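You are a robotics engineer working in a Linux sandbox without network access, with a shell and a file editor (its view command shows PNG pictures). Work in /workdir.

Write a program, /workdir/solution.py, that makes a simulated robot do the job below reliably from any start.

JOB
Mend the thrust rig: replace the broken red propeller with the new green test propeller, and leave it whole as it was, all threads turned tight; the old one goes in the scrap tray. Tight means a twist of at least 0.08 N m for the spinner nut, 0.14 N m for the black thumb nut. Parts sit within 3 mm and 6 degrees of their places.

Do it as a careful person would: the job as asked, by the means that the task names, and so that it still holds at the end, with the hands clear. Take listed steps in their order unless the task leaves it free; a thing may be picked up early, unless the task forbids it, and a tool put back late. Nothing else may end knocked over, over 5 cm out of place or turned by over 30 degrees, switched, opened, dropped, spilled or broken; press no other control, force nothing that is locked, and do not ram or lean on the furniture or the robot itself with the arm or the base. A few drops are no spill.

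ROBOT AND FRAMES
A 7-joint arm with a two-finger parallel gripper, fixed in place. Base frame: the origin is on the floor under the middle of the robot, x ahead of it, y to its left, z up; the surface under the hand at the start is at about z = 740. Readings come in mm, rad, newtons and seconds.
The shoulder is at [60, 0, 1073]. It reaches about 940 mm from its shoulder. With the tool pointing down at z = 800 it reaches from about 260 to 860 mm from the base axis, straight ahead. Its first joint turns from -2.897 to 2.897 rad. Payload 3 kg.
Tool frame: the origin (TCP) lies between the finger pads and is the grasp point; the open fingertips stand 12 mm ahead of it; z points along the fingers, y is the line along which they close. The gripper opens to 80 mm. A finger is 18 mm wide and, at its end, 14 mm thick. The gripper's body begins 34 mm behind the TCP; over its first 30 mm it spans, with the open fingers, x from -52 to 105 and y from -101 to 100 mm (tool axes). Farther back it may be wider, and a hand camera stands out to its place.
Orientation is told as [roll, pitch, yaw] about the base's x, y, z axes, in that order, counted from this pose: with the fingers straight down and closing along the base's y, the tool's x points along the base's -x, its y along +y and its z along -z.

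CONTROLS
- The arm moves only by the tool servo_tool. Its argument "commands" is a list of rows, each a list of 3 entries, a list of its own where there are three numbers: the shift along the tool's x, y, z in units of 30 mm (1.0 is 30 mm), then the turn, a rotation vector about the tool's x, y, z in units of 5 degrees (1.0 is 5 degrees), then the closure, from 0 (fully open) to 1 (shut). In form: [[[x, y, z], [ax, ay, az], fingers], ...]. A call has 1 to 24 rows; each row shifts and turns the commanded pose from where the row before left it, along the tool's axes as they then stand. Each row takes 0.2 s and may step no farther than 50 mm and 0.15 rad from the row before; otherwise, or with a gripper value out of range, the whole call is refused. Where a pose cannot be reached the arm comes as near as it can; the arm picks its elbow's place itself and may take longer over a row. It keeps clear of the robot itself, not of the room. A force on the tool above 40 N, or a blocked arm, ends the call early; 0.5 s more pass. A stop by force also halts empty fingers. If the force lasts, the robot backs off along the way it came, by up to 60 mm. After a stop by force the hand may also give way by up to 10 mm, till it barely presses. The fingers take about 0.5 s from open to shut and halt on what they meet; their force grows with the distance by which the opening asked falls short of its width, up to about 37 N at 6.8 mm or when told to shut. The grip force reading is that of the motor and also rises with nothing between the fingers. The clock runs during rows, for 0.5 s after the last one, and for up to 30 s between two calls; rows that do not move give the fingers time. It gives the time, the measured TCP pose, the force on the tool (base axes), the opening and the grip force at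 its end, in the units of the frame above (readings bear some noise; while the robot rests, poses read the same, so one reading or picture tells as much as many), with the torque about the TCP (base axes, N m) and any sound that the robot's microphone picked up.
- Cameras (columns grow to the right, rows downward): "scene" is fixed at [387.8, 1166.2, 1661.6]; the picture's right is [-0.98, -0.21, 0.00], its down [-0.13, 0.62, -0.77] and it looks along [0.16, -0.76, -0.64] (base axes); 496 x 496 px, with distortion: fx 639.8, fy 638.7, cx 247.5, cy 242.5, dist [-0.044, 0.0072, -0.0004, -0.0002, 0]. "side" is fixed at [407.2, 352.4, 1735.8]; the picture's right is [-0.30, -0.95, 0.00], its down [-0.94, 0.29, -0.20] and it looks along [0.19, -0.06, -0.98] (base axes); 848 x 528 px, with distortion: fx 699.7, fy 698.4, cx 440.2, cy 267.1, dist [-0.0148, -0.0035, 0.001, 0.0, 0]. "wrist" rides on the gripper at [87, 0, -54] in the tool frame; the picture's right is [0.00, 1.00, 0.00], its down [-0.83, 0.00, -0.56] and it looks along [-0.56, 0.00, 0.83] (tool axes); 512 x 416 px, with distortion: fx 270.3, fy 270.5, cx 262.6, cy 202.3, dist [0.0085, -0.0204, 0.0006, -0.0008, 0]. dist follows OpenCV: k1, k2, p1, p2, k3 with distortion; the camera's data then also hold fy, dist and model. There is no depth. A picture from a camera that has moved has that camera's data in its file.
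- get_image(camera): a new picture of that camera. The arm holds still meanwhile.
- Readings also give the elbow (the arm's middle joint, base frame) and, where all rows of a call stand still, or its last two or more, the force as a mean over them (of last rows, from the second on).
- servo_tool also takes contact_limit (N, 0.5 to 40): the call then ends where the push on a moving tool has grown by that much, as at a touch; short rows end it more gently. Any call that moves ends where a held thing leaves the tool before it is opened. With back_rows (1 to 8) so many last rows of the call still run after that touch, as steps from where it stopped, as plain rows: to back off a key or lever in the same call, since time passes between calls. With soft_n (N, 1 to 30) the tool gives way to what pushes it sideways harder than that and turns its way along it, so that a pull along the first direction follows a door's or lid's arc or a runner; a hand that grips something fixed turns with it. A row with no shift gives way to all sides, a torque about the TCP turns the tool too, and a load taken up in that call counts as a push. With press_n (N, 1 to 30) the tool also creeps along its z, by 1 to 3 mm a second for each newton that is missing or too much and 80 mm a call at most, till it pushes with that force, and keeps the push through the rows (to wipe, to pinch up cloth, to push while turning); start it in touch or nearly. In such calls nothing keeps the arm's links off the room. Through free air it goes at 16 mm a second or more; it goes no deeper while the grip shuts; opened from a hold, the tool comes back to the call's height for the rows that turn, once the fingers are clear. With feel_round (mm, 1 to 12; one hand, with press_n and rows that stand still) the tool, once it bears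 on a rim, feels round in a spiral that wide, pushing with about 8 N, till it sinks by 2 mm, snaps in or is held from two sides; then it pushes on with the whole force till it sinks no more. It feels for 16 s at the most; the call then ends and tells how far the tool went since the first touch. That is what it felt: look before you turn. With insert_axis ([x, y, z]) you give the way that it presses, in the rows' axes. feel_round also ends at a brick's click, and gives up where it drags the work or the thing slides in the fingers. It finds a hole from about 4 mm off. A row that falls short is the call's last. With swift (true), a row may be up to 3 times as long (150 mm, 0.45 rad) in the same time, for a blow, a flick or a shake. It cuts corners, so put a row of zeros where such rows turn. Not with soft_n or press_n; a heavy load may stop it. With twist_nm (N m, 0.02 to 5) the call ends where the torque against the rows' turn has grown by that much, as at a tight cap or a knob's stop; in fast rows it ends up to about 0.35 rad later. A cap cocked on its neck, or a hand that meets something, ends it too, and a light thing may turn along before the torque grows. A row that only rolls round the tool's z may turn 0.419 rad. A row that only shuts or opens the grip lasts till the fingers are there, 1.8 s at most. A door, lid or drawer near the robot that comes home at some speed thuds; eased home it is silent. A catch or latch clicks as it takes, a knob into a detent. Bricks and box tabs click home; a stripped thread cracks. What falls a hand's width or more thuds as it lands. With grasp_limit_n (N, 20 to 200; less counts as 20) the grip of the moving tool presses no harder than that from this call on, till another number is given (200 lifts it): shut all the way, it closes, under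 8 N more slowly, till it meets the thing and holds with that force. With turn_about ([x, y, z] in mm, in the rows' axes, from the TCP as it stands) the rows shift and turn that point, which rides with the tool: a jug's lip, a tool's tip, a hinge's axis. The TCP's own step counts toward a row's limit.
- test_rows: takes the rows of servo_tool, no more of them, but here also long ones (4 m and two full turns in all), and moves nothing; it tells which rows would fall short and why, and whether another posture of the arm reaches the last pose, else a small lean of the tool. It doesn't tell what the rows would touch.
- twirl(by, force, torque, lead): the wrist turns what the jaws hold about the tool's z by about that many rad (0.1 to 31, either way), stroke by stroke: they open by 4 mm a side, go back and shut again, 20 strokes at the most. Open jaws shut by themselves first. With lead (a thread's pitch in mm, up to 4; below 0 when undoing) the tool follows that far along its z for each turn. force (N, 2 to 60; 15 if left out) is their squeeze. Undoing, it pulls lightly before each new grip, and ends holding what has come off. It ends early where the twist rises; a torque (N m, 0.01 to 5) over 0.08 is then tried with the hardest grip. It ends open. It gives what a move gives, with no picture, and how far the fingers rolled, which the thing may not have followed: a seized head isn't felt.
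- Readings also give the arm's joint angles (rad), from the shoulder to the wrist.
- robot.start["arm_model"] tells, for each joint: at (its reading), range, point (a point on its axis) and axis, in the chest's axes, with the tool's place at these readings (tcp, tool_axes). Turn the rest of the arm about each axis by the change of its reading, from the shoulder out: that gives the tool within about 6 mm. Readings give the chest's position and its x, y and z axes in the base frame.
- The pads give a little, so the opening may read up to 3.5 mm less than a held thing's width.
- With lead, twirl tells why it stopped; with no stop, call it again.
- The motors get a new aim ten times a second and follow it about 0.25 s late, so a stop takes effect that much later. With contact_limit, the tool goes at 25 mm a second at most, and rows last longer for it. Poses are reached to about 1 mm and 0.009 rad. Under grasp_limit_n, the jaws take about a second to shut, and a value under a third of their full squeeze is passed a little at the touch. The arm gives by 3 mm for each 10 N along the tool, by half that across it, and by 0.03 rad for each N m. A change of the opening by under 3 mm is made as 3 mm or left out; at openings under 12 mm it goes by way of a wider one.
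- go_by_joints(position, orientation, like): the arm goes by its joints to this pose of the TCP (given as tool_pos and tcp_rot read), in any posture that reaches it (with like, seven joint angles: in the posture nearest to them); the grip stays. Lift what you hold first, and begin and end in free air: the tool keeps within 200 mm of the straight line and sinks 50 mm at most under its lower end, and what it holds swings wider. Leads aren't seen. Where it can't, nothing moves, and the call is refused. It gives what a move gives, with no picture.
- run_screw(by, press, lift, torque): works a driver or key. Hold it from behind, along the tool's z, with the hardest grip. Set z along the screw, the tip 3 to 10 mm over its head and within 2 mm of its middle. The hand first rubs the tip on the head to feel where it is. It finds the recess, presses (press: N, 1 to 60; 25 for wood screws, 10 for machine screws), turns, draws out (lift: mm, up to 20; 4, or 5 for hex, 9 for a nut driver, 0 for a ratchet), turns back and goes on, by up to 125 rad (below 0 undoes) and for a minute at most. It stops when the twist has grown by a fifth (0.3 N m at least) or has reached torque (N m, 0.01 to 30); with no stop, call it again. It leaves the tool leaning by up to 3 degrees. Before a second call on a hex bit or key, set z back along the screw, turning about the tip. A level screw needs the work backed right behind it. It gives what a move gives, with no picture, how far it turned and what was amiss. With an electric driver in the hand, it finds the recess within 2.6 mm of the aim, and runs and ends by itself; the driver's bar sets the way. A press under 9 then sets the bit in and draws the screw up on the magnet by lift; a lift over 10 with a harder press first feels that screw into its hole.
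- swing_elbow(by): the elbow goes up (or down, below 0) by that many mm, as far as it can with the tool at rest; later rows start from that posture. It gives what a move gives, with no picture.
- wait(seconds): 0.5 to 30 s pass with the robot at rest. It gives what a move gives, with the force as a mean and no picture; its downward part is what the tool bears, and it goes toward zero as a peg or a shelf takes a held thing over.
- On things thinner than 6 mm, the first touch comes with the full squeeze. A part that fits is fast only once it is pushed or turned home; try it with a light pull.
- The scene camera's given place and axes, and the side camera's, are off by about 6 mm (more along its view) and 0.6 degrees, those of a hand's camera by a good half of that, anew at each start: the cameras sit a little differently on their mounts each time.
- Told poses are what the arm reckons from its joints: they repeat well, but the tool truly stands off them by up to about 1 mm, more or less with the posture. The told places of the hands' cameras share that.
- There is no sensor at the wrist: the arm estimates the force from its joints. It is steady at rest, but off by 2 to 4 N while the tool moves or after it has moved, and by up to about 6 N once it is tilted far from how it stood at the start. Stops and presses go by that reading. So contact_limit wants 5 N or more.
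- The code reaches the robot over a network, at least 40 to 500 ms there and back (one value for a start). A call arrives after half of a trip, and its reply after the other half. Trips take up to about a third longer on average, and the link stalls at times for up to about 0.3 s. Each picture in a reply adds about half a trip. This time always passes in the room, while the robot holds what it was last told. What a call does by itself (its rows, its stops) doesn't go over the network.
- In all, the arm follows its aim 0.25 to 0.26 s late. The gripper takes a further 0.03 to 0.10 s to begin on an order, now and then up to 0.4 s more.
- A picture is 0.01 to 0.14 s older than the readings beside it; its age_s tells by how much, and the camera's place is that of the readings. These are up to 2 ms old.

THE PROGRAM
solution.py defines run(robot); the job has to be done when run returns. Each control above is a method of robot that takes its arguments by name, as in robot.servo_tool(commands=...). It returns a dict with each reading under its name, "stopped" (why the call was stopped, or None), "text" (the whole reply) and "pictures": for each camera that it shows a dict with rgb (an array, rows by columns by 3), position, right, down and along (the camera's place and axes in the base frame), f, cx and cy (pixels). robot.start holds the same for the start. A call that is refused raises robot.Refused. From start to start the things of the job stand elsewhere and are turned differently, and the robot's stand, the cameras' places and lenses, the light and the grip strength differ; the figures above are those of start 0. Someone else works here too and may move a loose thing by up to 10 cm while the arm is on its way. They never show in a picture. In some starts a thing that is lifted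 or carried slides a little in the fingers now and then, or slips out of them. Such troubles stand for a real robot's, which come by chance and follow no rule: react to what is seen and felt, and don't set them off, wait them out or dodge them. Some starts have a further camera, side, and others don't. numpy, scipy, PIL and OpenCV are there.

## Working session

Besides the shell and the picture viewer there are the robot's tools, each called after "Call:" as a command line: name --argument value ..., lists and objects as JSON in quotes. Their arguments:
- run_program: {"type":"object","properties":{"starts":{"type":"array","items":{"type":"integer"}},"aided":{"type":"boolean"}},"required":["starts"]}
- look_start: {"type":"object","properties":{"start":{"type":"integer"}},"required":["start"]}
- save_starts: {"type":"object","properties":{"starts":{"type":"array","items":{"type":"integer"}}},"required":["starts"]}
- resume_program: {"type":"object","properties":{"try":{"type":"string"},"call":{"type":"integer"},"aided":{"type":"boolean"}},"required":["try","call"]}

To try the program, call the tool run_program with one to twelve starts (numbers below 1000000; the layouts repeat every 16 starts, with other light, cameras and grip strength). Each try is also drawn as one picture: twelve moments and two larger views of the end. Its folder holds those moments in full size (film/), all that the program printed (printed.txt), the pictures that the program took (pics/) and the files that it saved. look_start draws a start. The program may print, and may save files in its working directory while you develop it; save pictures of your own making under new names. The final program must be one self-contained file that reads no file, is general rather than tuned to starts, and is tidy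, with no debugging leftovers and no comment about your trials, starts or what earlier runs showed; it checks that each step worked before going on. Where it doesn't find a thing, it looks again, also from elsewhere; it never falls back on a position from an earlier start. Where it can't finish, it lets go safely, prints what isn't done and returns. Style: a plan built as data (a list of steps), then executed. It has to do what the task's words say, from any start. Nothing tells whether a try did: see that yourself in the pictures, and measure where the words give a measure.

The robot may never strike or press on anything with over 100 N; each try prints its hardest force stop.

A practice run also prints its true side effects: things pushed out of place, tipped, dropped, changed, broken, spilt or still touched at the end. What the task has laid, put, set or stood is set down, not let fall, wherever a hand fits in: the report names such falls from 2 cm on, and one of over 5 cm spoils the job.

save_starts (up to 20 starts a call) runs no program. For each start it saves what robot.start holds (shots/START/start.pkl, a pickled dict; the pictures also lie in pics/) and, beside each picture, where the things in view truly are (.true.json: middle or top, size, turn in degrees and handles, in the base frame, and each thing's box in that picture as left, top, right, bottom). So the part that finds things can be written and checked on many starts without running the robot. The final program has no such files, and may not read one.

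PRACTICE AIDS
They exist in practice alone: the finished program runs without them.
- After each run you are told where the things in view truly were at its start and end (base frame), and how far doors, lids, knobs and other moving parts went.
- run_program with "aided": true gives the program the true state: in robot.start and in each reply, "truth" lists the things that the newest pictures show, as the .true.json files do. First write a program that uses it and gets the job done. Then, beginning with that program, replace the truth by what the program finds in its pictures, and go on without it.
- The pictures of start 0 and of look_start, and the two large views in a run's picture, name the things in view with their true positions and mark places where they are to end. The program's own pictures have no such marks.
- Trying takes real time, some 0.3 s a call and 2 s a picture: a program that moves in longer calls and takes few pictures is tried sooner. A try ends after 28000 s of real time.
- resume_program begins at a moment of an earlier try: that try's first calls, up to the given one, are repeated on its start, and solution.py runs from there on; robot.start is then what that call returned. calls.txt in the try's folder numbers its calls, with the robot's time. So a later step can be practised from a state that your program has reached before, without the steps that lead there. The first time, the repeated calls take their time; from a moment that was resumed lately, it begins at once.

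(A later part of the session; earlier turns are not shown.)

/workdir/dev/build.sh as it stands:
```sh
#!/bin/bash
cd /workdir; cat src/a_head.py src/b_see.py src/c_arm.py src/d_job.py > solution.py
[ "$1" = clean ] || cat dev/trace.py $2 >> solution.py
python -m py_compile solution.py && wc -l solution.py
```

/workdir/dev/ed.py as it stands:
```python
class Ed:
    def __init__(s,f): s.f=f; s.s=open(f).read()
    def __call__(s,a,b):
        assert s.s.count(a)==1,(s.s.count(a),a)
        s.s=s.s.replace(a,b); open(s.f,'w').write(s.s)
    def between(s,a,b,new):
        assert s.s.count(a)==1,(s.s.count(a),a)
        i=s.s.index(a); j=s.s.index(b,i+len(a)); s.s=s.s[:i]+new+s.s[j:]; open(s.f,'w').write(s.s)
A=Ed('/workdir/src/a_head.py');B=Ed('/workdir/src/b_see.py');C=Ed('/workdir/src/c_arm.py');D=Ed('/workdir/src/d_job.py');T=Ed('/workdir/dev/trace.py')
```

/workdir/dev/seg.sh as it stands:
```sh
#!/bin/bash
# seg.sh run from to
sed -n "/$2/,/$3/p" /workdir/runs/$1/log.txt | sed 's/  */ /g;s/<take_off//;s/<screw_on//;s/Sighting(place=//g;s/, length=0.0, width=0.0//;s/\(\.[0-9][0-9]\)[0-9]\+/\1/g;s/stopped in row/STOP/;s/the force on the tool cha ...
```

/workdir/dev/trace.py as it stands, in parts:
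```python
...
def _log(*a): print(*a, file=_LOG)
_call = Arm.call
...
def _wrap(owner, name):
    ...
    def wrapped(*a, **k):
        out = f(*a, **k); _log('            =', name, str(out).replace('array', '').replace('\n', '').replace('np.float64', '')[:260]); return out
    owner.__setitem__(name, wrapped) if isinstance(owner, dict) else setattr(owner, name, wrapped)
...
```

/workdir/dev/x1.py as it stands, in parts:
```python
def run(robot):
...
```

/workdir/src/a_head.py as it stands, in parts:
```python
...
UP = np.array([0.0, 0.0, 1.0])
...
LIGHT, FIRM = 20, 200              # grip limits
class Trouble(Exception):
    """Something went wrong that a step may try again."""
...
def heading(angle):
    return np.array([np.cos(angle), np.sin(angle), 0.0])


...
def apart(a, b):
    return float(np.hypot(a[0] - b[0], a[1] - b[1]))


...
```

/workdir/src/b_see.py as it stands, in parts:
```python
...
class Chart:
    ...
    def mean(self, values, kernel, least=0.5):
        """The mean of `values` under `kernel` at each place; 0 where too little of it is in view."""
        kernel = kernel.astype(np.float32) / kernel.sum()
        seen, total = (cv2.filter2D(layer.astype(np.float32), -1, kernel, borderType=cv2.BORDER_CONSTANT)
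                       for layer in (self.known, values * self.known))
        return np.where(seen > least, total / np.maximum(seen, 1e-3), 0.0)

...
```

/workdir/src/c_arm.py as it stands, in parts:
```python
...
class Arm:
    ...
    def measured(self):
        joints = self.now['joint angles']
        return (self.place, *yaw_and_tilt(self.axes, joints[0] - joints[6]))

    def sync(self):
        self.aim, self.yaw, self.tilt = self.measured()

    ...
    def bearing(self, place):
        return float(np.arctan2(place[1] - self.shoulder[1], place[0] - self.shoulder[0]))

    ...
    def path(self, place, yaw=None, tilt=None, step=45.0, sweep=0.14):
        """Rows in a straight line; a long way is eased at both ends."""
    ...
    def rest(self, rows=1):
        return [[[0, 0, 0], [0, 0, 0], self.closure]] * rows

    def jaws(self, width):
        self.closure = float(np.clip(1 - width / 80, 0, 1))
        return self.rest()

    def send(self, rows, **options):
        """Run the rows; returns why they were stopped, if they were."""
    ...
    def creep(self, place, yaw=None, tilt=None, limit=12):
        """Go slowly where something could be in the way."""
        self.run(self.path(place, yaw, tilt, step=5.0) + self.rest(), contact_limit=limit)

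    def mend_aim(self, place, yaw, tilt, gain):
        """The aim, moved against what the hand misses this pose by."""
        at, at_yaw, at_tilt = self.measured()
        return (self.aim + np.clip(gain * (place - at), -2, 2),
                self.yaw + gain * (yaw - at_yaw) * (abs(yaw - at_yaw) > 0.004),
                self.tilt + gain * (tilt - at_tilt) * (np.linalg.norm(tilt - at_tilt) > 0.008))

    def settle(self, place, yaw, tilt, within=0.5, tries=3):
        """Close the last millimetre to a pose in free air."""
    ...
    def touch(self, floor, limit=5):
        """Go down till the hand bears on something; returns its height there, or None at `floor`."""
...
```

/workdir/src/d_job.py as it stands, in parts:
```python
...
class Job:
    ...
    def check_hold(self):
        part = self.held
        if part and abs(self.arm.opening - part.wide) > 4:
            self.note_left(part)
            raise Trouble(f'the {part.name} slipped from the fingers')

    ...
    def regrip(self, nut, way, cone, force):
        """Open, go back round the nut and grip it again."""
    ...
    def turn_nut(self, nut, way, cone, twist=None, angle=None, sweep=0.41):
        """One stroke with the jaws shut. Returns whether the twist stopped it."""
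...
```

```bash
cd /workdir; grep -E '^@|^AX' runs/014_start14/log.txt | sed 's/,//g;s/np.float64//g'
```

```text
AX 0
@ [0.2 0.4 0.6 0.8 1.0 1.2 1.4 1.6 1.8 2.0 2.2 2.4 2.6 2.8 2.6 2.4 2.2 2.0 1.8 1.6 1.4 1.2 1.0 0.8 0.6 0.4 0.2 0.0 -0.2 -0.4 -0.6 -0.8 -1.0]
@ [-0.1 -0.1 0.9 0.9 0.9 0.9 1.9 1.9 1.9 1.9 1.9 2.8 2.8 2.8 2.8 2.8 2.8 1.9 2.0 2.0 2.0 2.0 1.1 1.1 1.1 1.1 -0.2 -0.2 -0.2 -0.2 -0.2 -1.1 -1.1]
@ [-0.2 -0.2 -0.1 0.0 0.0 0.0 0.4 0.4 0.4 0.4 0.4 0.3 0.4 0.4 0.4 0.4 0.4 0.2 0.2 0.2 0.2 0.2 -0.1 -0.1 -0.1 -0.1 -0.1 -0.2 -0.2 -0.2 -0.2 -0.3 -0.4]
@ [0.1 0.1 0.1 0.2 0.2 0.2 0.2 0.2 0.1 0.2 0.1 0.1 0.1 0.1 0.1 0.1 0.1 0.1 0.2 0.2 0.2 0.2 0.3 0.2 0.2 0.2 0.4 0.2 0.2 0.2 0.2 0.2 0.1]
AX 1
@ [0.2 0.4 0.6 0.8 1.0 1.2 1.4 1.6 1.8 2.0 2.2 2.4 2.6 2.8 2.6 2.4 2.2 2.0 1.8 1.6 1.4 1.2 1.0 0.8 0.6 0.4 0.2 0.0 -0.2 -0.4 -0.6 -0.8 -1.0]
@ [-0.2 -0.2 0.0 0.0 0.0 0.0 -0.5 -0.5 -0.5 -0.5 -0.5 -0.4 -0.4 -0.4 -0.4 -0.4 -0.4 -0.4 -0.2 -0.3 -0.3 -0.3 0.0 -0.1 -0.1 -0.1 -0.1 0.0 0.0 0.0 0.0 0.2 0.1]
@ [-0.2 -0.2 1.0 1.0 1.0 0.9 1.6 1.5 1.5 1.5 2.7 2.6 2.6 2.6 2.6 2.6 2.6 2.6 1.8 1.9 1.9 1.9 0.6 0.7 0.7 0.7 0.7 -0.5 -0.5 -0.5 -0.5 -1.3 -1.3]
@ [0.1 0.1 0.2 0.3 0.3 0.2 0.1 0.1 0.1 0.1 0.1 0.1 0.1 0.1 0.1 0.1 0.1 0.1 0.2 0.2 0.2 0.2 0.2 0.1 0.1 0.1 0.1 0.1 0.0 0.0 0.0 0.1 0.0]
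@j 0 [0.0 0.0 2.0 2.0 2.0 2.0 3.0 3.0 3.0 3.0 3.0 3.0 3.0 3.0 3.0 3.0 3.0 3.0 3.0 3.0 3.0 3.0 2.0 2.0 2.0 2.0 2.0 0.0 0.0 0.0 0.0 0.0 0.0]
@j 1 [0.0 0.0 2.0 2.0 2.0 2.0 4.0 4.0 4.0 4.0 5.0 5.0 5.0 5.0 5.0 5.0 5.0 5.0 4.0 4.0 4.0 4.0 2.0 2.0 2.0 2.0 2.0 0.0 0.0 0.0 0.0 -2.0 -2.0]
@j 3 [0.0 0.0 -4.0 -4.0 -4.0 -4.0 -7.0 -7.0 -7.0 -7.0 -11.0 -11.0 -11.0 -11.0 -11.0 -11.0 -11.0 -11.0 -7.0 -7.0 -7.0 -7.0 -4.0 -4.0 -4.0 -4.0 -4.0 0.0 0.0 0.0 0.0 3.0 3.0]
@j 5 [0.0 0.0 2.0 2.0 2.0 2.0 4.0 4.0 4.0 4.0 6.0 6.0 6.0 6.0 6.0 6.0 6.0 6.0 4.0 4.0 4.0 4.0 2.0 2.0 2.0 2.0 2.0 0.0 0.0 0.0 0.0 -1.0 -1.0]
AX 2
@ [0.2 0.4 0.6 0.8 1.0 1.2 1.4 1.6 1.8 2.0 2.2 2.4 2.6 2.8 2.6 2.4 2.2 2.0 1.8 1.6 1.4 1.2 1.0 0.8 0.6 0.4 0.2 0.0 -0.2 -0.4 -0.6 -0.8 -1.0]
@ [0.0 0.0 0.0 0.0 0.0 0.0 0.0 0.0 0.2 0.2 0.2 0.2 0.2 -0.1 -0.1 0.0 0.0 0.0 0.0 0.0 0.1 0.0 0.0 0.0 0.0 0.0 -0.1 -0.1 -0.1 -0.1 -0.1 0.0 0.0]
@ [-0.3 -0.3 -0.3 -0.3 -0.3 -0.3 -0.3 -0.3 -0.5 -0.5 -0.5 -0.5 -0.5 -0.3 -0.3 -0.5 -0.5 -0.5 -0.5 -0.5 -0.5 -0.5 -0.5 -0.5 -0.5 -0.5 -0.1 -0.1 -0.1 -0.1 -0.1 -0.3 -0.3]
@ [0.2 0.2 0.2 1.1 1.1 1.0 1.1 1.1 2.3 2.2 2.2 2.2 2.2 3.2 3.1 2.1 2.1 2.1 2.1 2.1 1.2 1.2 1.2 1.2 1.2 1.2 -0.1 0.0 0.0 0.0 0.0 -1.3 -1.2]
@tw 1 0.04 [(0.03 True (0.1)) (0.06 False (0.6)) (0.1 True (0.56)) (0.15 False (0.6))]
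@tw 1 0.41 [(0.03 False (3.0)) (0.06 True (1.87)) (0.1 True (0.18)) (0.15 False (3.0))]
@tw -1 0.04 [(0.03 True (0.15)) (0.06 True (0.02)) (0.1 True (0.49)) (0.15 False (0.6))]
@tw -1 0.41 [(0.03 True (0.09)) (0.06 False (3.0)) (0.1 True (0.12)) (0.15 False (3.0))]
```

```bash
cd /workdir
python - <<'EOF'
exec(open('dev/ed.py').read())
C.between("    def mend_aim(","    def touch(",'''    def settle(self, place, yaw, tilt, within=0.3, tries=4):
        """Close the last millimetre to a pose in free air.

        The arm ignores small steps and overshoots the way it came, so each try
        backs off and comes in again by the same way, aimed against the last miss.
        """
        back = UP * 2.6 + heading(self.bearing(place) + np.pi / 2) * 1.5
        for _ in range(tries):
            at, at_yaw, at_tilt = self.measured()
            miss = place - at
            if (np.linalg.norm(miss * [1, 1, 0.5]) < within and abs(yaw - at_yaw) < within / 40
                    and np.linalg.norm(tilt - at_tilt) < within / 30):
                return
            if np.linalg.norm(miss) > 4:
                raise Trouble('the hand does not get to its place')
            aim = self.aim + miss
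            self.run(self.path(aim + back, self.yaw + yaw - at_yaw, self.tilt + tilt - at_tilt) + self.rest()
                     + self.path(aim) + self.rest())

    def close_in(self, place, yaw, tilt):
        self.sync()
        self.creep(place, yaw, tilt)
        self.settle(place, yaw, tilt)

''')
C("self.send(self.path(self.aim - UP * 1.6, step=0.8) + self.rest())","self.send(self.path(self.aim - UP * 1.6) + self.rest())")
C("self.send(self.path(self.aim + UP * 1.0))","self.send(self.path(self.aim + UP * 1.2))")
A("LIGHT, FIRM = 20, 200              # grip limits","LIGHT, WRENCH, FIRM = 20, 36, 200  # grip limits: to spin a nut, to tighten it, to carry")
D("""        self.held, part.on_rig = part, False
        self.arm.run(self.arm.path(self.arm.aim + UP * by, step=2.0), contact_limit=18)
        self.check_hold()
""","""        arm = self.arm
        if arm.send(arm.path(arm.aim + UP * by, step=2.0), contact_limit=11 if part.tight else 18):
            if abs(arm.opening - part.wide) < 4:
                raise Trouble(f'the {part.name} sticks')
        self.held, part.on_rig = part, False
        self.check_hold()
""")
D("""            if np.linalg.norm(pose - arm.place) > 0.6 or np.linalg.norm(tilt - arm.tilt) > 0.015:
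                arm.run(arm.path(pose, yaw, tilt) + arm.rest())
        arm.settle(pose, arm.yaw, tilt, within=0.7, tries=2)
""","""            if np.linalg.norm(pose - arm.place) > 3 or np.linalg.norm(tilt - arm.tilt) > 0.02:
                arm.run(arm.path(pose, yaw, tilt) + arm.rest())
        arm.settle(pose, arm.measured()[1], tilt, within=0.7, tries=2)
""")
D("apart(seen.place, part.home) > 5","apart(seen.place, part.home) > 12")
D("arm.close_in(pose + UP * 7 +","arm.close_in(pose + UP * 8 +")
D("""            self.regrip(nut, 1, False, LIGHT if leaning else FIRM)
            stops""","""            self.regrip(nut, 1, False, LIGHT if leaning else WRENCH)
            stops""")
D("""            self.regrip(nut, 1, leaning, FIRM)
            self.turn_nut(nut, 1, leaning, twist=nut.tight + 0.2, angle=0.9, sweep=0.1)
            self.regrip(nut, 1, leaning, FIRM)
            if self.turn_nut(nut, 1, leaning, twist=nut.tight * 1.25, angle=0.6, sweep=0.04):
""","""            self.regrip(nut, 1, leaning, WRENCH)
            self.turn_nut(nut, 1, leaning, twist=nut.tight + 0.2, angle=0.9, sweep=0.1)
            self.regrip(nut, 1, leaning, WRENCH)
            if self.turn_nut(nut, 1, leaning, twist=nut.tight + 0.06, angle=0.6, sweep=0.04):
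""")
EOF
cat > dev/x2.py <<'EOF'

_tn = Job.turn_nut
def _tn2(self, nut, way, cone, twist=None, angle=None, sweep=0.41):
    out = _tn(self, nut, way, cone, twist, angle, sweep)
    if sweep <= 0.1:
        arm = self.arm; a = [arm.now['torque'][2]]
        for i in range(4): a.append(_call(arm, 'servo_tool', commands=arm.rest(2))['torque'][2])
        _call(arm, 'servo_tool', commands=arm.jaws(nut.wide + 9)); b = []
        for i in range(4): b.append(_call(arm, 'servo_tool', commands=arm.rest(2))['torque'][2])
        _log('@ twist', nut.name, sweep, out, a, b, 'diff %.2f' % (np.mean(a[1:]) - np.mean(b)))
    return out
Job.turn_nut = _tn2
EOF
dev/build.sh dev dev/x2.py
```

```text
1364 solution.py
```

Call:
run_program --starts '[0,3,26,14]' --aided true

```text
start 0: the program ran to its end; ended at 1089 s after 622 calls; force stops 0; side effects: none; picture: runs/015_start0/film.png
truly, at the start (base frame, mm): green test propeller middle [540.0, 96.0, 762.0], turned -78.0 degrees; propeller guard middle [625.0, 412.0, 850.0], turned -90.0 degrees; spinner nut middle [625.0, 412.0, 826.0], turned -90.0 degrees; black thumb nut middle [625.0, 330.0, 850.0], turned -90.0 degrees; black thumb nut middle [625.0, 494.0, 850.0], turned -90.0 degrees; broken red propeller middle [634.0, 418.0, 811.0], turned -145.0 degrees; scrap tray top [686.0, 221.0, 744.0], turned 92.0 degrees; propeller peg middle [540.0, 96.0, 753.0], turned -78.0 degrees
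truly, at the end (base frame, mm): green test propeller middle [625.0, 412.0, 811.0], turned -151.0 degrees; propeller guard middle [626.0, 412.0, 850.0], turned -90.0 degrees; spinner nut middle [625.0, 412.0, 826.0], turned 120.0 degrees; black thumb nut middle [625.0, 330.0, 850.0], turned 84.0 degrees; black thumb nut middle [625.0, 494.0, 850.0], turned 59.0 degrees; broken red propeller middle [677.0, 233.0, 748.0], turned -88.0 degrees; scrap tray top [686.0, 221.0, 744.0], turned 92.0 degrees; propeller peg middle [540.0, 95.0, 753.0], turned -78.0 degrees; scrap tray middle [686.0, 221.0, 755.0], turned 92.0 degrees
The rig is mended.

start 3: the program ran to its end; ended at 1160 s after 630 calls; force stops 0; side effects: none; picture: runs/015_start3/film.png
truly, at the start (base frame, mm): green test propeller middle [508.0, 259.0, 762.0], turned -116.0 degrees; propeller guard middle [675.0, 462.0, 850.0], turned -90.0 degrees; spinner nut middle [675.0, 462.0, 826.0], turned -90.0 degrees; black thumb nut middle [675.0, 380.0, 850.0], turned -90.0 degrees; black thumb nut middle [675.0, 544.0, 850.0], turned -90.0 degrees; broken red propeller middle [684.0, 468.0, 811.0], turned -145.0 degrees; scrap tray top [740.0, 140.0, 744.0], turned -90.0 degrees; propeller peg middle [508.0, 259.0, 753.0], turned -116.0 degrees
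truly, at the end (base frame, mm): green test propeller middle [675.0, 462.0, 811.0], turned -146.0 degrees; propeller guard middle [675.0, 462.0, 850.0], turned -90.0 degrees; spinner nut middle [675.0, 462.0, 826.0], turned 106.0 degrees; black thumb nut middle [675.0, 380.0, 850.0], turned 78.0 degrees; black thumb nut middle [675.0, 544.0, 850.0], turned -4.0 degrees; broken red propeller middle [729.0, 152.0, 748.0], turned -89.0 degrees; scrap tray top [740.0, 140.0, 744.0], turned -90.0 degrees; propeller peg middle [508.0, 259.0, 753.0], turned -116.0 degrees; scrap tray middle [740.0, 140.0, 755.0], turned -90.0 degrees
The rig is mended.

start 26: the program ran to its end; ended at 317 s after 167 calls; force stops 0; side effects: ts guard is still touched; picture: runs/015_start26/film.png
truly, at the start (base frame, mm): green test propeller middle [334.0, 398.0, 762.0], turned -70.0 degrees; propeller guard middle [292.0, 663.0, 850.0], turned -45.0 degrees; spinner nut middle [292.0, 663.0, 826.0], turned -45.0 degrees; black thumb nut middle [350.0, 605.0, 850.0], turned -45.0 degrees; black thumb nut middle [234.0, 721.0, 850.0], turned -45.0 degrees; broken red propeller middle [294.0, 674.0, 811.0], turned -100.0 degrees; scrap tray top [566.0, 481.0, 744.0], turned -45.0 degrees; propeller peg middle [334.0, 398.0, 753.0], turned -70.0 degrees; scrap tray middle [566.0, 481.0, 755.0], turned -45.0 degrees
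truly, at the end (base frame, mm): green test propeller middle [334.0, 398.0, 762.0], turned -70.0 degrees; propeller guard middle [291.0, 662.0, 898.0], turned -45.0 degrees; spinner nut middle [292.0, 663.0, 826.0], turned -45.0 degrees; black thumb nut middle [72.0, 614.0, 746.0], turned 51.0 degrees; black thumb nut middle [168.0, 473.0, 746.0], turned 28.0 degrees; broken red propeller middle [294.0, 674.0, 811.0], turned -100.0 degrees; scrap tray top [566.0, 481.0, 744.0], turned -45.0 degrees; timer cover middle [181.0, 877.0, 758.0], turned 45.0 degrees; timer battery middle [78.0, 771.0, 751.0], turned -37.0 degrees; propeller peg middle [334.0, 398.0, 753.0], turned -70.0 degrees; thrust rig leaflet middle [580.0, 779.0, 873.0], turned -44.0 degrees; scrap tray middle [566.0, 481.0, 755.0], turned -45.0 degrees
take off the guard: there is no room for the guard
take off the guard: there is no room for the guard
take off the guard: there is no room for the guard
take off the guard: there is no room for the guard
take off the guard: there is no room for the guard
Stopped at "take off the guard": 5 tries failed.
Not done: take off the guard; take off the spinner nut; put the red propeller in the scrap tray; put the green propeller on the shaft; screw the spinner nut on tight; put the guard on its posts; screw the near thumb nut on tight; screw the far thumb nut on tight; check the guard; take the hand clear.

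start 14: the program ran to its end; ended at 1410 s after 716 calls; force stops 0; side effects: none; picture: runs/015_start14/film.png
truly, at the start (base frame, mm): green test propeller middle [627.0, 192.0, 762.0], turned -84.0 degrees; propeller guard middle [725.0, 412.0, 850.0], turned -90.0 degrees; spinner nut middle [725.0, 412.0, 826.0], turned -90.0 degrees; black thumb nut middle [725.0, 330.0, 850.0], turned -90.0 degrees; black thumb nut middle [725.0, 494.0, 850.0], turned -90.0 degrees; broken red propeller middle [734.0, 418.0, 811.0], turned -145.0 degrees; scrap tray top [782.0, 176.0, 744.0], turned 98.0 degrees; propeller peg middle [627.0, 192.0, 753.0], turned -84.0 degrees
truly, at the end (base frame, mm): green test propeller middle [726.0, 412.0, 811.0], turned -145.0 degrees; propeller guard middle [726.0, 412.0, 850.0], turned -90.0 degrees; spinner nut middle [725.0, 412.0, 826.0], turned -171.0 degrees; black thumb nut middle [725.0, 330.0, 850.0], turned 79.0 degrees; black thumb nut middle [725.0, 494.0, 850.0], turned -9.0 degrees; broken red propeller middle [769.0, 184.0, 748.0], turned -81.0 degrees; scrap tray top [782.0, 176.0, 744.0], turned 98.0 degrees; propeller peg middle [627.0, 192.0, 753.0], turned -84.0 degrees; scrap tray middle [782.0, 176.0, 755.0], turned 98.0 degrees
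The rig is mended.
```

```bash
cd /workdir; ls; ls runs | tail -20; wc -l src/*.py; cat src/a_head.py
```

```text
__pycache__
dev
pics
runs
shots
solution.py
src
start0
view
010_start2
010_start3
011_start16
011_start17
011_start18
011_start19
011_start24
011_start25
011_start26
011_start29
012_start0
012_start14
012_start26
012_start3
013_start14
014_start14
015_start0
015_start14
015_start26
015_start3
   66 src/a_head.py
  313 src/b_see.py
  170 src/c_arm.py
  740 src/d_job.py
 1289 total
"""Mend the thrust rig: swap the broken red propeller for the green one.

The job is the list PLAN at the end of this file. Lengths are in mm, angles in
rad, places in the base frame. Heights of parts count from the bench top.
"""
from dataclasses import dataclass, field

import cv2
import numpy as np
from scipy import ndimage
from scipy.spatial.transform import Rotation

UP = np.array([0.0, 0.0, 1.0])
NO_TILT = np.zeros(3)

# The rig, as built.
BENCH = 740.0                      # first guess; a touch on the guard sets it right
GUARD_SEAT = 99.0                  # the guard's underside on its posts
GUARD_THICK, GUARD_TALL = 5.0, 22.0
GUARD_RINGS = ((66.0, 70.0), (40.0, 44.0))
BAR_HALF, SPOKE_HALF = 8.0, 2.7
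POST_SPAN, STUD_TOP = 82.0, 113.5
HUB_SEAT, HUB_TALL, HUB_WIDE = 66.0, 9.3, 14.0
SHAFT_TOP = 81.7
PEG_SEAT = 18.0
TRAY_SIZE, TRAY_FLOOR, TRAY_RIM = (170.0, 110.0), 4.0, 30.0
PITCH = 0.8

# The hand.
TIP = 12.0                         # fingertips ahead of the TCP
BODY = (-52.0, 105.0, 101.0, 34.0)  # back, front, half width, distance behind the TCP
LIGHT, WRENCH, FIRM = 20, 36, 200  # grip limits: to spin a nut, to tighten it, to carry


class Trouble(Exception):
    """Something went wrong that a step may try again."""


class GiveUp(Exception):
    """The job cannot go on."""


def turn(vector):
    return Rotation.from_rotvec(vector).as_matrix()


def spin(angle):
    return turn(UP * angle)


def heading(angle):
    return np.array([np.cos(angle), np.sin(angle), 0.0])


def at_height(place, z):
    return np.array([place[0], place[1], z], float)


def apart(a, b):
    return float(np.hypot(a[0] - b[0], a[1] - b[1]))


def nearest_angle(angle, to, period=2 * np.pi):
    return angle + period * np.round((to - angle) / period)
```

```bash
cd /workdir; cat src/b_see.py
```

```text
# ---------------------------------------------------------------- pictures

def camera_pose(picture):
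    return np.array(picture['position'], float), np.array([picture[key] for key in ('right', 'down', 'along')], float).T


class View:
    """A picture with its camera. `mount` corrects the camera's told place, axes and focal length."""

    def __init__(self, picture, mount=None, tool=None):
        self.picture, self.tool = picture, tool
        self.rgb = np.asarray(picture['rgb'], np.float32)
        self.middle = np.array([picture['cx'], picture['cy']], float)
        self.dist = np.array(picture.get('dist', np.zeros(5)), float)
        self.correct(np.zeros(7) if mount is None else mount)
        self.last_row = self.rgb.shape[0] - 2
        if tool is not None:
            self.last_row = self.project(tool[0] + tool[1] @ [9.0, 0.0, TIP])[1] - 10

    def correct(self, mount):
        told = self.picture
        eye, axes = camera_pose(told)
        self.eye, self.axes = eye + axes @ mount[:3], axes @ turn(mount[3:6])
        self.focal = np.array([told['f'], told.get('fy', told['f'])]) * (1 + mount[6])
        return self

    def project(self, points):
        seen = (np.asarray(points, float) - self.eye) @ self.axes
        x, y = (np.clip(seen[..., i] / np.maximum(seen[..., 2], 1e-3), -1.5, 1.5) for i in (0, 1))
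        k1, k2, p1, p2, k3 = self.dist
        rr = x * x + y * y
        gain = 1 + rr * (k1 + rr * (k2 + rr * k3))
        bent = [x * gain + 2 * p1 * x * y + p2 * (rr + 2 * x * x),
                y * gain + 2 * p2 * x * y + p1 * (rr + 2 * y * y)]
        return np.stack(bent, -1) * self.focal + self.middle

    def sample(self, pixels):
        pixels = pixels.astype(np.float32)
        return cv2.remap(self.rgb, pixels[..., 0], pixels[..., 1], cv2.INTER_LINEAR)

    def shows(self, pixels, past_fingers=False):
        last = self.rgb.shape[0] - 2 if past_fingers else self.last_row
        x, y = pixels[..., 0], pixels[..., 1]
        return (x > 1) & (x < self.rgb.shape[1] - 2) & (y > 1) & (y < last)


class Chart:
    """A view redrawn from straight above, true to scale on the level plane through `centre`."""

    def __init__(self, view, centre, half, step, past_fingers=False):
        self.step = step
        ticks = np.arange(-half, half + step / 2, step)
        x, y = np.meshgrid(centre[0] + ticks, centre[1] + ticks)
        self.points = np.stack([x, y, np.full_like(x, centre[2])], -1)
        pixels = view.project(self.points)
        self.rgb = view.sample(pixels)
        self.known = view.shows(pixels, past_fingers)

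    def offsets(self, reach):
        ticks = np.arange(-round(reach / self.step), round(reach / self.step) + 1) * self.step
        return np.meshgrid(ticks, ticks)

    def mean(self, values, kernel, least=0.5):
        """The mean of `values` under `kernel` at each place; 0 where too little of it is in view."""
        kernel = kernel.astype(np.float32) / kernel.sum()
        seen, total = (cv2.filter2D(layer.astype(np.float32), -1, kernel, borderType=cv2.BORDER_CONSTANT)
                       for layer in (self.known, values * self.known))
        return np.where(seen > least, total / np.maximum(seen, 1e-3), 0.0)

    def peak(self, score):
        best = np.unravel_index(np.argmax(score), score.shape)
        top = ndimage.label(score >= 0.95 * score[best])[0]
        return self.points[top == top[best]].mean(0), float(score[best])

    def blobs(self, mask, bridge=0.0):
        """The patches of `mask` as (points, share of bare wood round them)."""
        mask = mask & self.known
        reach = int(round(bridge / self.step))
        joined = ndimage.binary_dilation(mask, iterations=reach) if reach else mask
        labels, _ = ndimage.label(joined, np.ones((3, 3)))
        wood, rim = wooden(self), int(np.ceil(12 / self.step))
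        found = []
        for number, box in enumerate(ndimage.find_objects(labels), 1):
            box = tuple(slice(max(part.start - rim, 0), part.stop + rim) for part in box)
            own = labels[box] == number
            if (own & mask[box]).sum() * self.step ** 2 >= 25:
                away = ndimage.distance_transform_edt(~own) * self.step
                band = (away > 5) & (away <= 12)
                found.append((self.points[box][own & mask[box]], float(np.mean(wood[box][band])) if band.any() else 0.0))
        return found


def channels(rgb):
    return rgb[..., 0], rgb[..., 1], rgb[..., 2]


def yellowness(rgb):
    r, g, b = channels(rgb)
    return (np.minimum(r, g) - b) / (np.maximum(r, g) + 20)


def greenness(rgb):
    r, g, b = channels(rgb)
    return (g - np.maximum(r, b)) / (g + 20)


def redness(rgb):
    r, g, b = channels(rgb)
    return (r - np.maximum(g, b) - np.abs(g - b)) / (r + 20)


def warmth(rgb):
    r, _, b = channels(rgb)
    return (r - b) / (r + 10)


def wood_tone(chart):
    """The warmth and the brightness of the bench top in this chart."""
    r, g, b = channels(chart.rgb)
    warm = warmth(chart.rgb)
    likely = chart.known & (warm > 0.2) & (warm < 0.6) & (g > b) & (r >= g) & (r > 50)
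    if not likely.any():
        return 0.4, 150.0
    return float(np.median(warm[likely])), float(np.median(r[likely]))


def wooden(chart):
    tone, _ = wood_tone(chart)
    r, g, b = channels(chart.rgb)
    warm, hue = warmth(chart.rgb), (g - b) / np.maximum(r - b, 1)
    return chart.known & (warm > 0.5 * tone) & (warm < tone + 0.22) & (hue > 0.25) & (hue < 1.0)


def greyish(chart):
    return (warmth(chart.rgb) < 0.5 * wood_tone(chart)[0]) & (greenness(chart.rgb) < 0.12)


@dataclass
class Sighting:
    place: np.ndarray
    yaw: float = 0.0
    score: float = 1.0
    length: float = 0.0
    width: float = 0.0


def spread(points, score=1.0):
    """The middle, the long axis and the extent of a patch."""
    middle = points.mean(0)
    off = points[:, :2] - middle[:2]
    minor, major = np.linalg.eigh(off.T @ off)[1].T
    return Sighting(middle, float(np.arctan2(major[1], major[0])), score, np.ptp(off @ major), np.ptp(off @ minor))


def find_guard(view, centre, half):
    """The guard's rings on the plane of `centre`; the yaw is that of its bar."""
    chart = Chart(view, centre, half + 90, 2.0, past_fingers=True)
    ink = np.clip((yellowness(chart.rgb) - 0.3) / 0.3, 0, 1)
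    radius = np.hypot(*chart.offsets(84))
    rings = [chart.mean(ink, (radius > low - 1) & (radius < high + 1), 0.7) for low, high in GUARD_RINGS]
    gaps = ((radius > 50) & (radius < 60)) | ((radius > 76) & (radius < 84)) | ((radius > 26) & (radius < 34))
    place, score = chart.peak(np.minimum(*rings) - chart.mean(ink, gaps))
    if score < 0.2:
        return None
    off = chart.points - place
    near = (np.hypot(off[..., 0], off[..., 1]) < 62) & (np.hypot(off[..., 0], off[..., 1]) > 24) & chart.known
    angles = np.radians(np.arange(0, 180, 2))
    bars = [ink[near][np.abs(off[near] @ heading(angle + np.pi / 2)) < BAR_HALF].sum() for angle in angles]
    return Sighting(place, float(angles[np.argmax(bars)]), score)


def find_tray(view, centre, half, rig):
    """A grey oblong of the tray's size with wood round it, not the rig's plate."""
    chart = Chart(view, centre, half + 120, 4.0)
    grey, wood = greyish(chart), wooden(chart)
    dark = chart.rgb.max(-1) < 0.28 * wood_tone(chart)[1]
    allowed = np.hypot(*(chart.points - rig)[..., :2].transpose(2, 0, 1)) > 140
    x, y = chart.offsets(124)
    best = None
    for yaw in np.radians(np.arange(0, 180, 4)):
        beyond = np.maximum(np.abs(x * np.cos(yaw) + y * np.sin(yaw)) - TRAY_SIZE[0] / 2,
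                            np.abs(y * np.cos(yaw) - x * np.sin(yaw)) - TRAY_SIZE[1] / 2)
        inside = chart.mean(grey & ~dark, beyond < -20, 0.8) * chart.mean(grey, (beyond >= -20) & (beyond < 0), 0.8)
        place, score = chart.peak(inside * chart.mean(wood, (beyond > 2) & (beyond < 22), 0.7) * allowed)
        if score > 0.45 and (best is None or score > best.score):
            best = Sighting(place, float(yaw), score)
    return best


def find_propeller(view, centre, half, colour, length, on_wood=True):
    """A long, thin patch of the propeller's colour."""
    chart = Chart(view, centre, half + 70, max(half / 250, 0.7))
    found = [spread(points, wood) for points, wood in chart.blobs(colour(chart.rgb) > 0.15, bridge=7)]
    found = [one for one in found if 0.75 < one.length / length < 1.3 and one.width < 36
             and (one.score > 0.55 or not on_wood)]
    return min(found, key=lambda one: abs(one.length / length - 1) - one.score, default=None)


def find_hole(view, centre, half=6.0):
    """The dark bore in the top of a hub or nut, on the plane of `centre`."""
    chart = Chart(view, centre, half + 7, 0.2, past_fingers=True)
    light = np.log(chart.rgb[..., 1] + 15)
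    radius = np.hypot(*chart.offsets(5))
    rise = chart.mean(light, (radius > 3.0) & (radius < 4.6)) - chart.mean(light, (radius > 1.3) & (radius < 2.4))
    rise[np.hypot(*(chart.points - centre)[..., :2].transpose(2, 0, 1)) > half] = 0
    place, score = chart.peak(rise)
    return Sighting(place, score=score) if score > 0.2 else None


def find_nuts(view, centre, half, black):
    """Thumb nuts (black) or the spinner's dome (bright grey) on bare wood, the nearest first."""
    chart = Chart(view, centre, half + 20, max(half / 300, 0.5))
    level = chart.rgb.max(-1) / wood_tone(chart)[1]
    mask = greyish(chart) & (level < 0.5 if black else level > 0.4)
    least, most = (17, 42) if black else (7, 26)
    found = [spread(points, wood) for points, wood in chart.blobs(mask)]
    found = [one for one in found if one.score > 0.6 and least < one.length < most and one.width > 0.6 * least]
    return sorted(found, key=lambda one: apart(one.place, centre))


# ---------------------------------------------------------------- fitting the guard's outline

def guard_outline():
    """Points on the guard's upper edges and their outward normals, in its own frame."""
    points, normals = [], []
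    for ring in GUARD_RINGS:
        angles = np.radians(np.arange(2, 360, 5))
        angles = angles[(np.abs(np.sin(angles)) * ring[0] > 13) & (np.abs(np.cos(angles)) * ring[0] > 6)]
        for radius, side in zip(ring, (-1, 1)):
            points += [heading(angle) * radius for angle in angles]
            normals += [heading(angle) * side for angle in angles]
    for sx, sy in ((1, 1), (1, -1), (-1, 1), (-1, -1)):
        for along in (26, 30, 34, 48, 52, 56, 60):
            points += [(sx * along, sy * BAR_HALF, 0), (sx * SPOKE_HALF, sy * along, 0)]
            normals += [(0, sy, 0), (sx, 0, 0)]
    return np.array(points, float) + UP * GUARD_THICK, np.array(normals, float)


def silhouette(view, place, axes, outline):
    """Where the outline shows in the picture, and the picture's direction out of the guard there."""
    points, normals = outline[0] @ axes.T + place, outline[1] @ axes.T
    wall_shows = np.sum((view.eye - points) * normals, 1) > 0
    points = points - np.outer(wall_shows * (GUARD_THICK - 0.4), axes[:, 2])
    pixels = view.project(points)
    run = view.project(points + np.cross(axes[:, 2], normals)) - pixels
    out = run[:, ::-1] * [1, -1] / (np.linalg.norm(run, axis=1)[:, None] + 1e-9)
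    return pixels, out * np.sign(np.sum(out * (view.project(points + normals) - pixels), 1))[:, None]


def yellow_edges(view, pixels, out, reach):
    """Along each direction, the place within `reach` pixels where yellow gives way to the background."""
    steps = np.arange(-reach - 3, reach + 3.01, 0.25)
    lines = pixels[:, None] + out[:, None] * steps[:, None]
    colours = view.sample(lines)
    ink, offsets, each = yellowness(colours), steps[12:-12], np.arange(len(pixels))
    fall = (ink[:, 8:-16] - ink[:, 16:-8]) * (ink[:, 4:-20] > 0.5) * (ink[:, 20:-4] < 0.42)
    best = np.argmax(fall * (1 - 0.3 * (offsets / reach) ** 2), 1)
    across = colours[each[:, None], best[:, None] + np.arange(2, 23)]
    profile = np.einsum('ijk,ik->ij', across, across[:, 0] - across[:, -1])
    inner, outer = profile[:, :3].mean(1, keepdims=True), profile[:, -3:].mean(1, keepdims=True)
    covered = np.clip((profile - outer) / (inner - outer + 1e-6), 0, 1).sum(1)
    found = pixels + out * (offsets[best] + (covered - 10.5) / 4)[:, None]
    return found, (fall[each, best] > 0.1) & view.shows(lines, past_fingers=True).all(1)


def fit_guard(arrange, guess, spreads, reaches=(22, 14, 8, 4, 2, 2)):
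    """Adjust the numbers `guess` till the outline lies on the yellow edges.

    arrange(numbers) gives (view, place, axes) for each picture. Returns the
    numbers and, for each picture, the share of the outline that matches.
    """
    outline, numbers = guard_outline(), np.array(guess, float)
    for reach in reaches:
        seen = []
        for view, place, axes in arrange(numbers):
            pixels, out = silhouette(view, place, axes, outline)
            seen.append((*yellow_edges(view, pixels, out, reach), out))

        def misses(trial):
            return [np.sum((found - silhouette(*scene, outline)[0]) * out, 1)[good]
                    for scene, (found, good, out) in zip(arrange(trial), seen)]

        for _ in range(2):
            miss = np.concatenate(misses(numbers))
            slope = np.array([np.concatenate(misses(numbers + nudge)) - miss
                              for nudge in np.diag(spreads) * 1e-3]).T * 1e3
            weighed = slope.T / (1 + (6 * miss / reach) ** 2)
            numbers -= spreads * np.linalg.solve(weighed @ slope + np.eye(len(numbers)),
                                                 weighed @ miss + (numbers - guess) / spreads)
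    return numbers, [np.sum(np.abs(miss) < 1) / len(outline[0]) for miss in misses(numbers)]


def calibrate(views, rough):
    """The hand camera's mount and the guard's place, from pictures of the guard all round."""
    def arrange(numbers):
        place = at_height(numbers, rough.place[2])
        return [(view.correct(numbers[3:]), place, spin(numbers[2])) for view in views]

    guess = np.r_[rough.place[:2], rough.yaw, np.zeros(7)]
    spreads = np.array([20, 20, 0.2, 4, 4, 4, 0.008, 0.008, 0.008, 0.003])
    numbers, shares = fit_guard(arrange, guess, spreads)
    return numbers[3:], Sighting(at_height(numbers, rough.place[2]), numbers[2], float(np.median(shares)))


def locate_guard(view, place, axes, give, rock):
    """The guard's place and axes near the given ones: `give` mm along x, y, z and `rock` rad about them."""
    def arrange(numbers):
        return [(view, place + numbers[:3], turn(numbers[3:]) @ axes)]

    numbers, shares = fit_guard(arrange, np.zeros(6), np.r_[give, rock].astype(float))
    return (*arrange(numbers)[0][1:], shares[0])
```

```bash
cd /workdir; cat src/c_arm.py
```

```text
# ---------------------------------------------------------------- the arm

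HAND_DOWN = np.diag([-1.0, 1.0, -1.0])
TWIST_RANGE = (-1.85, 3.45)        # the hand's yaw less the arm's bearing, as the wrist allows


def orientation(yaw, tilt=NO_TILT):
    return turn(tilt) @ spin(yaw) @ HAND_DOWN


def yaw_and_tilt(axes, near):
    side = np.cross(-UP, axes[:, 2])
    tilt = side * np.arcsin(np.linalg.norm(side)) / max(np.linalg.norm(side), 1e-9)
    level = turn(-tilt) @ axes @ HAND_DOWN
    return float(nearest_angle(np.arctan2(level[1, 0], level[0, 0]), near)), tilt


class Arm:
    """Moves in the base frame. A pose is a place, a yaw and a small tilt (a rotation vector)."""

    def __init__(self, robot):
        self.robot, self.now = robot, robot.start
        joints = np.array(robot.start['arm_model']['point'], float)
        self.shoulder = np.array(robot.start['chest position'], float) + joints[1]
        self.span = np.linalg.norm(joints[3] - joints[1]) + np.linalg.norm(joints[5] - joints[3]) - 3
        self.closure = float(np.clip(1 - self.opening / 80, 0, 1))
        self.mount = np.zeros(7)
        eye, axes = camera_pose(robot.start['pictures']['wrist'])
        self.seen_by_camera = axes.T @ (self.place - eye), axes.T @ self.axes
        self.sync()

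    @property
    def place(self):
        return np.array(self.now['tool_pos'], float)

    @property
    def axes(self):
        return Rotation.from_euler('xyz', self.now['tcp_rot']).as_matrix() @ HAND_DOWN

    @property
    def opening(self):
        return self.now['opening']

    def measured(self):
        joints = self.now['joint angles']
        return (self.place, *yaw_and_tilt(self.axes, joints[0] - joints[6]))

    def sync(self):
        self.aim, self.yaw, self.tilt = self.measured()

    def call(self, control, **arguments):
        try:
            reply = getattr(self.robot, control)(**arguments)
        except self.robot.Refused as refusal:
            self.sync()
            raise Trouble(f'{control} was refused: {refusal}')
        if 'tool_pos' in reply:
            self.now = reply
        return reply

    def look(self, camera='wrist'):
        picture = self.call('get_image', camera=camera)['pictures'][camera]
        if camera != 'wrist':
            return View(picture)
        eye, axes = camera_pose(picture)
        return View(picture, self.mount, (eye + axes @ self.seen_by_camera[0], axes @ self.seen_by_camera[1]))

    def bearing(self, place):
        return float(np.arctan2(place[1] - self.shoulder[1], place[0] - self.shoulder[0]))

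    def lean(self, place):
        """The least outward tilt of the hand that brings `place` within reach."""
        out = heading(self.bearing(place))
        for angle in np.radians(np.arange(0, 25, 0.25)):
            tilt = np.cross(out, UP) * angle
            if np.linalg.norm(place + turn(tilt) @ (207 * UP - 88 * out) - self.shoulder) <= self.span:
                break
        return tilt

    def row(self, place, yaw, tilt):
        before = orientation(self.yaw, self.tilt)
        shift = before.T @ (place - self.aim)
        swing = Rotation.from_matrix(before.T @ orientation(yaw, tilt)).as_rotvec()
        self.aim, self.yaw, self.tilt = place, yaw, tilt
        return [(shift / 30).tolist(), (swing / np.radians(5)).tolist(), self.closure]

    def path(self, place, yaw=None, tilt=None, step=45.0, sweep=0.14):
        """Rows in a straight line; a long way is eased at both ends."""
        start = self.aim, self.yaw, self.tilt
        way = (place - self.aim, 0.0 if yaw is None else yaw - self.yaw, NO_TILT if tilt is None else tilt - self.tilt)
        rows = max(np.linalg.norm(way[0]) / step, (abs(way[1]) + np.linalg.norm(way[2])) / sweep, 1)
        eased = step > 20 and rows > 1
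        shares = np.linspace(0, 1, int(np.ceil(rows * 1.5 + 1 if eased else rows)) + 1)[1:]
        if eased:
            shares = shares ** 2 * (3 - 2 * shares)
        return [self.row(*(first + share * part for first, part in zip(start, way))) for share in shares]

    def roll(self, yaw, rise=0.0, sweep=0.41):
        """Rows that turn the hand about its own axis."""
        return self.path(self.aim + turn(self.tilt) @ UP * rise, yaw, step=1.0, sweep=sweep)

    def rest(self, rows=1):
        return [[[0, 0, 0], [0, 0, 0], self.closure]] * rows

    def jaws(self, width):
        self.closure = float(np.clip(1 - width / 80, 0, 1))
        return self.rest()

    def send(self, rows, **options):
        """Run the rows; returns why they were stopped, if they were."""
        for first in range(0, len(rows), 24):
            stopped = self.call('servo_tool', commands=rows[first:first + 24], **options)['stopped']
            if stopped:
                self.sync()
                return stopped
        return None

    def run(self, rows, **options):
        stopped = self.send(rows, **options)
        if stopped:
            raise Trouble(stopped)

    def creep(self, place, yaw=None, tilt=None, limit=12):
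        """Go slowly where something could be in the way."""
        self.run(self.path(place, yaw, tilt, step=5.0) + self.rest(), contact_limit=limit)

    def settle(self, place, yaw, tilt, within=0.3, tries=4):
        """Close the last millimetre to a pose in free air.

        The arm ignores small steps and overshoots the way it came, so each try
        backs off and comes in again by the same way, aimed against the last miss.
        """
        back = UP * 2.6 + heading(self.bearing(place) + np.pi / 2) * 1.5
        for _ in range(tries):
            at, at_yaw, at_tilt = self.measured()
            miss = place - at
            if (np.linalg.norm(miss * [1, 1, 0.5]) < within and abs(yaw - at_yaw) < within / 40
                    and np.linalg.norm(tilt - at_tilt) < within / 30):
                return
            if np.linalg.norm(miss) > 4:
                raise Trouble('the hand does not get to its place')
            aim = self.aim + miss
            self.run(self.path(aim + back, self.yaw + yaw - at_yaw, self.tilt + tilt - at_tilt) + self.rest()
                     + self.path(aim) + self.rest())

    def close_in(self, place, yaw, tilt):
        self.sync()
        self.creep(place, yaw, tilt)
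        self.settle(place, yaw, tilt)

    def touch(self, floor, limit=5):
        """Go down till the hand bears on something; returns its height there, or None at `floor`."""
        for _ in range(6):
            reach = min(self.aim[2] - floor, 19.0)
            if reach < 0.2:
                return None
            self.send(self.path(self.aim - UP * reach, step=0.8), contact_limit=limit)
            height = self.place[2]
            self.send(self.path(self.aim - UP * 1.6) + self.rest())
            if height - self.place[2] < 0.7:
                height = self.place[2]
                self.send(self.path(self.aim + UP * 1.2))
                return height
        return None

    def grip(self, force):
        self.run(self.jaws(0) + self.rest(), grasp_limit_n=force)
        return self.opening
```

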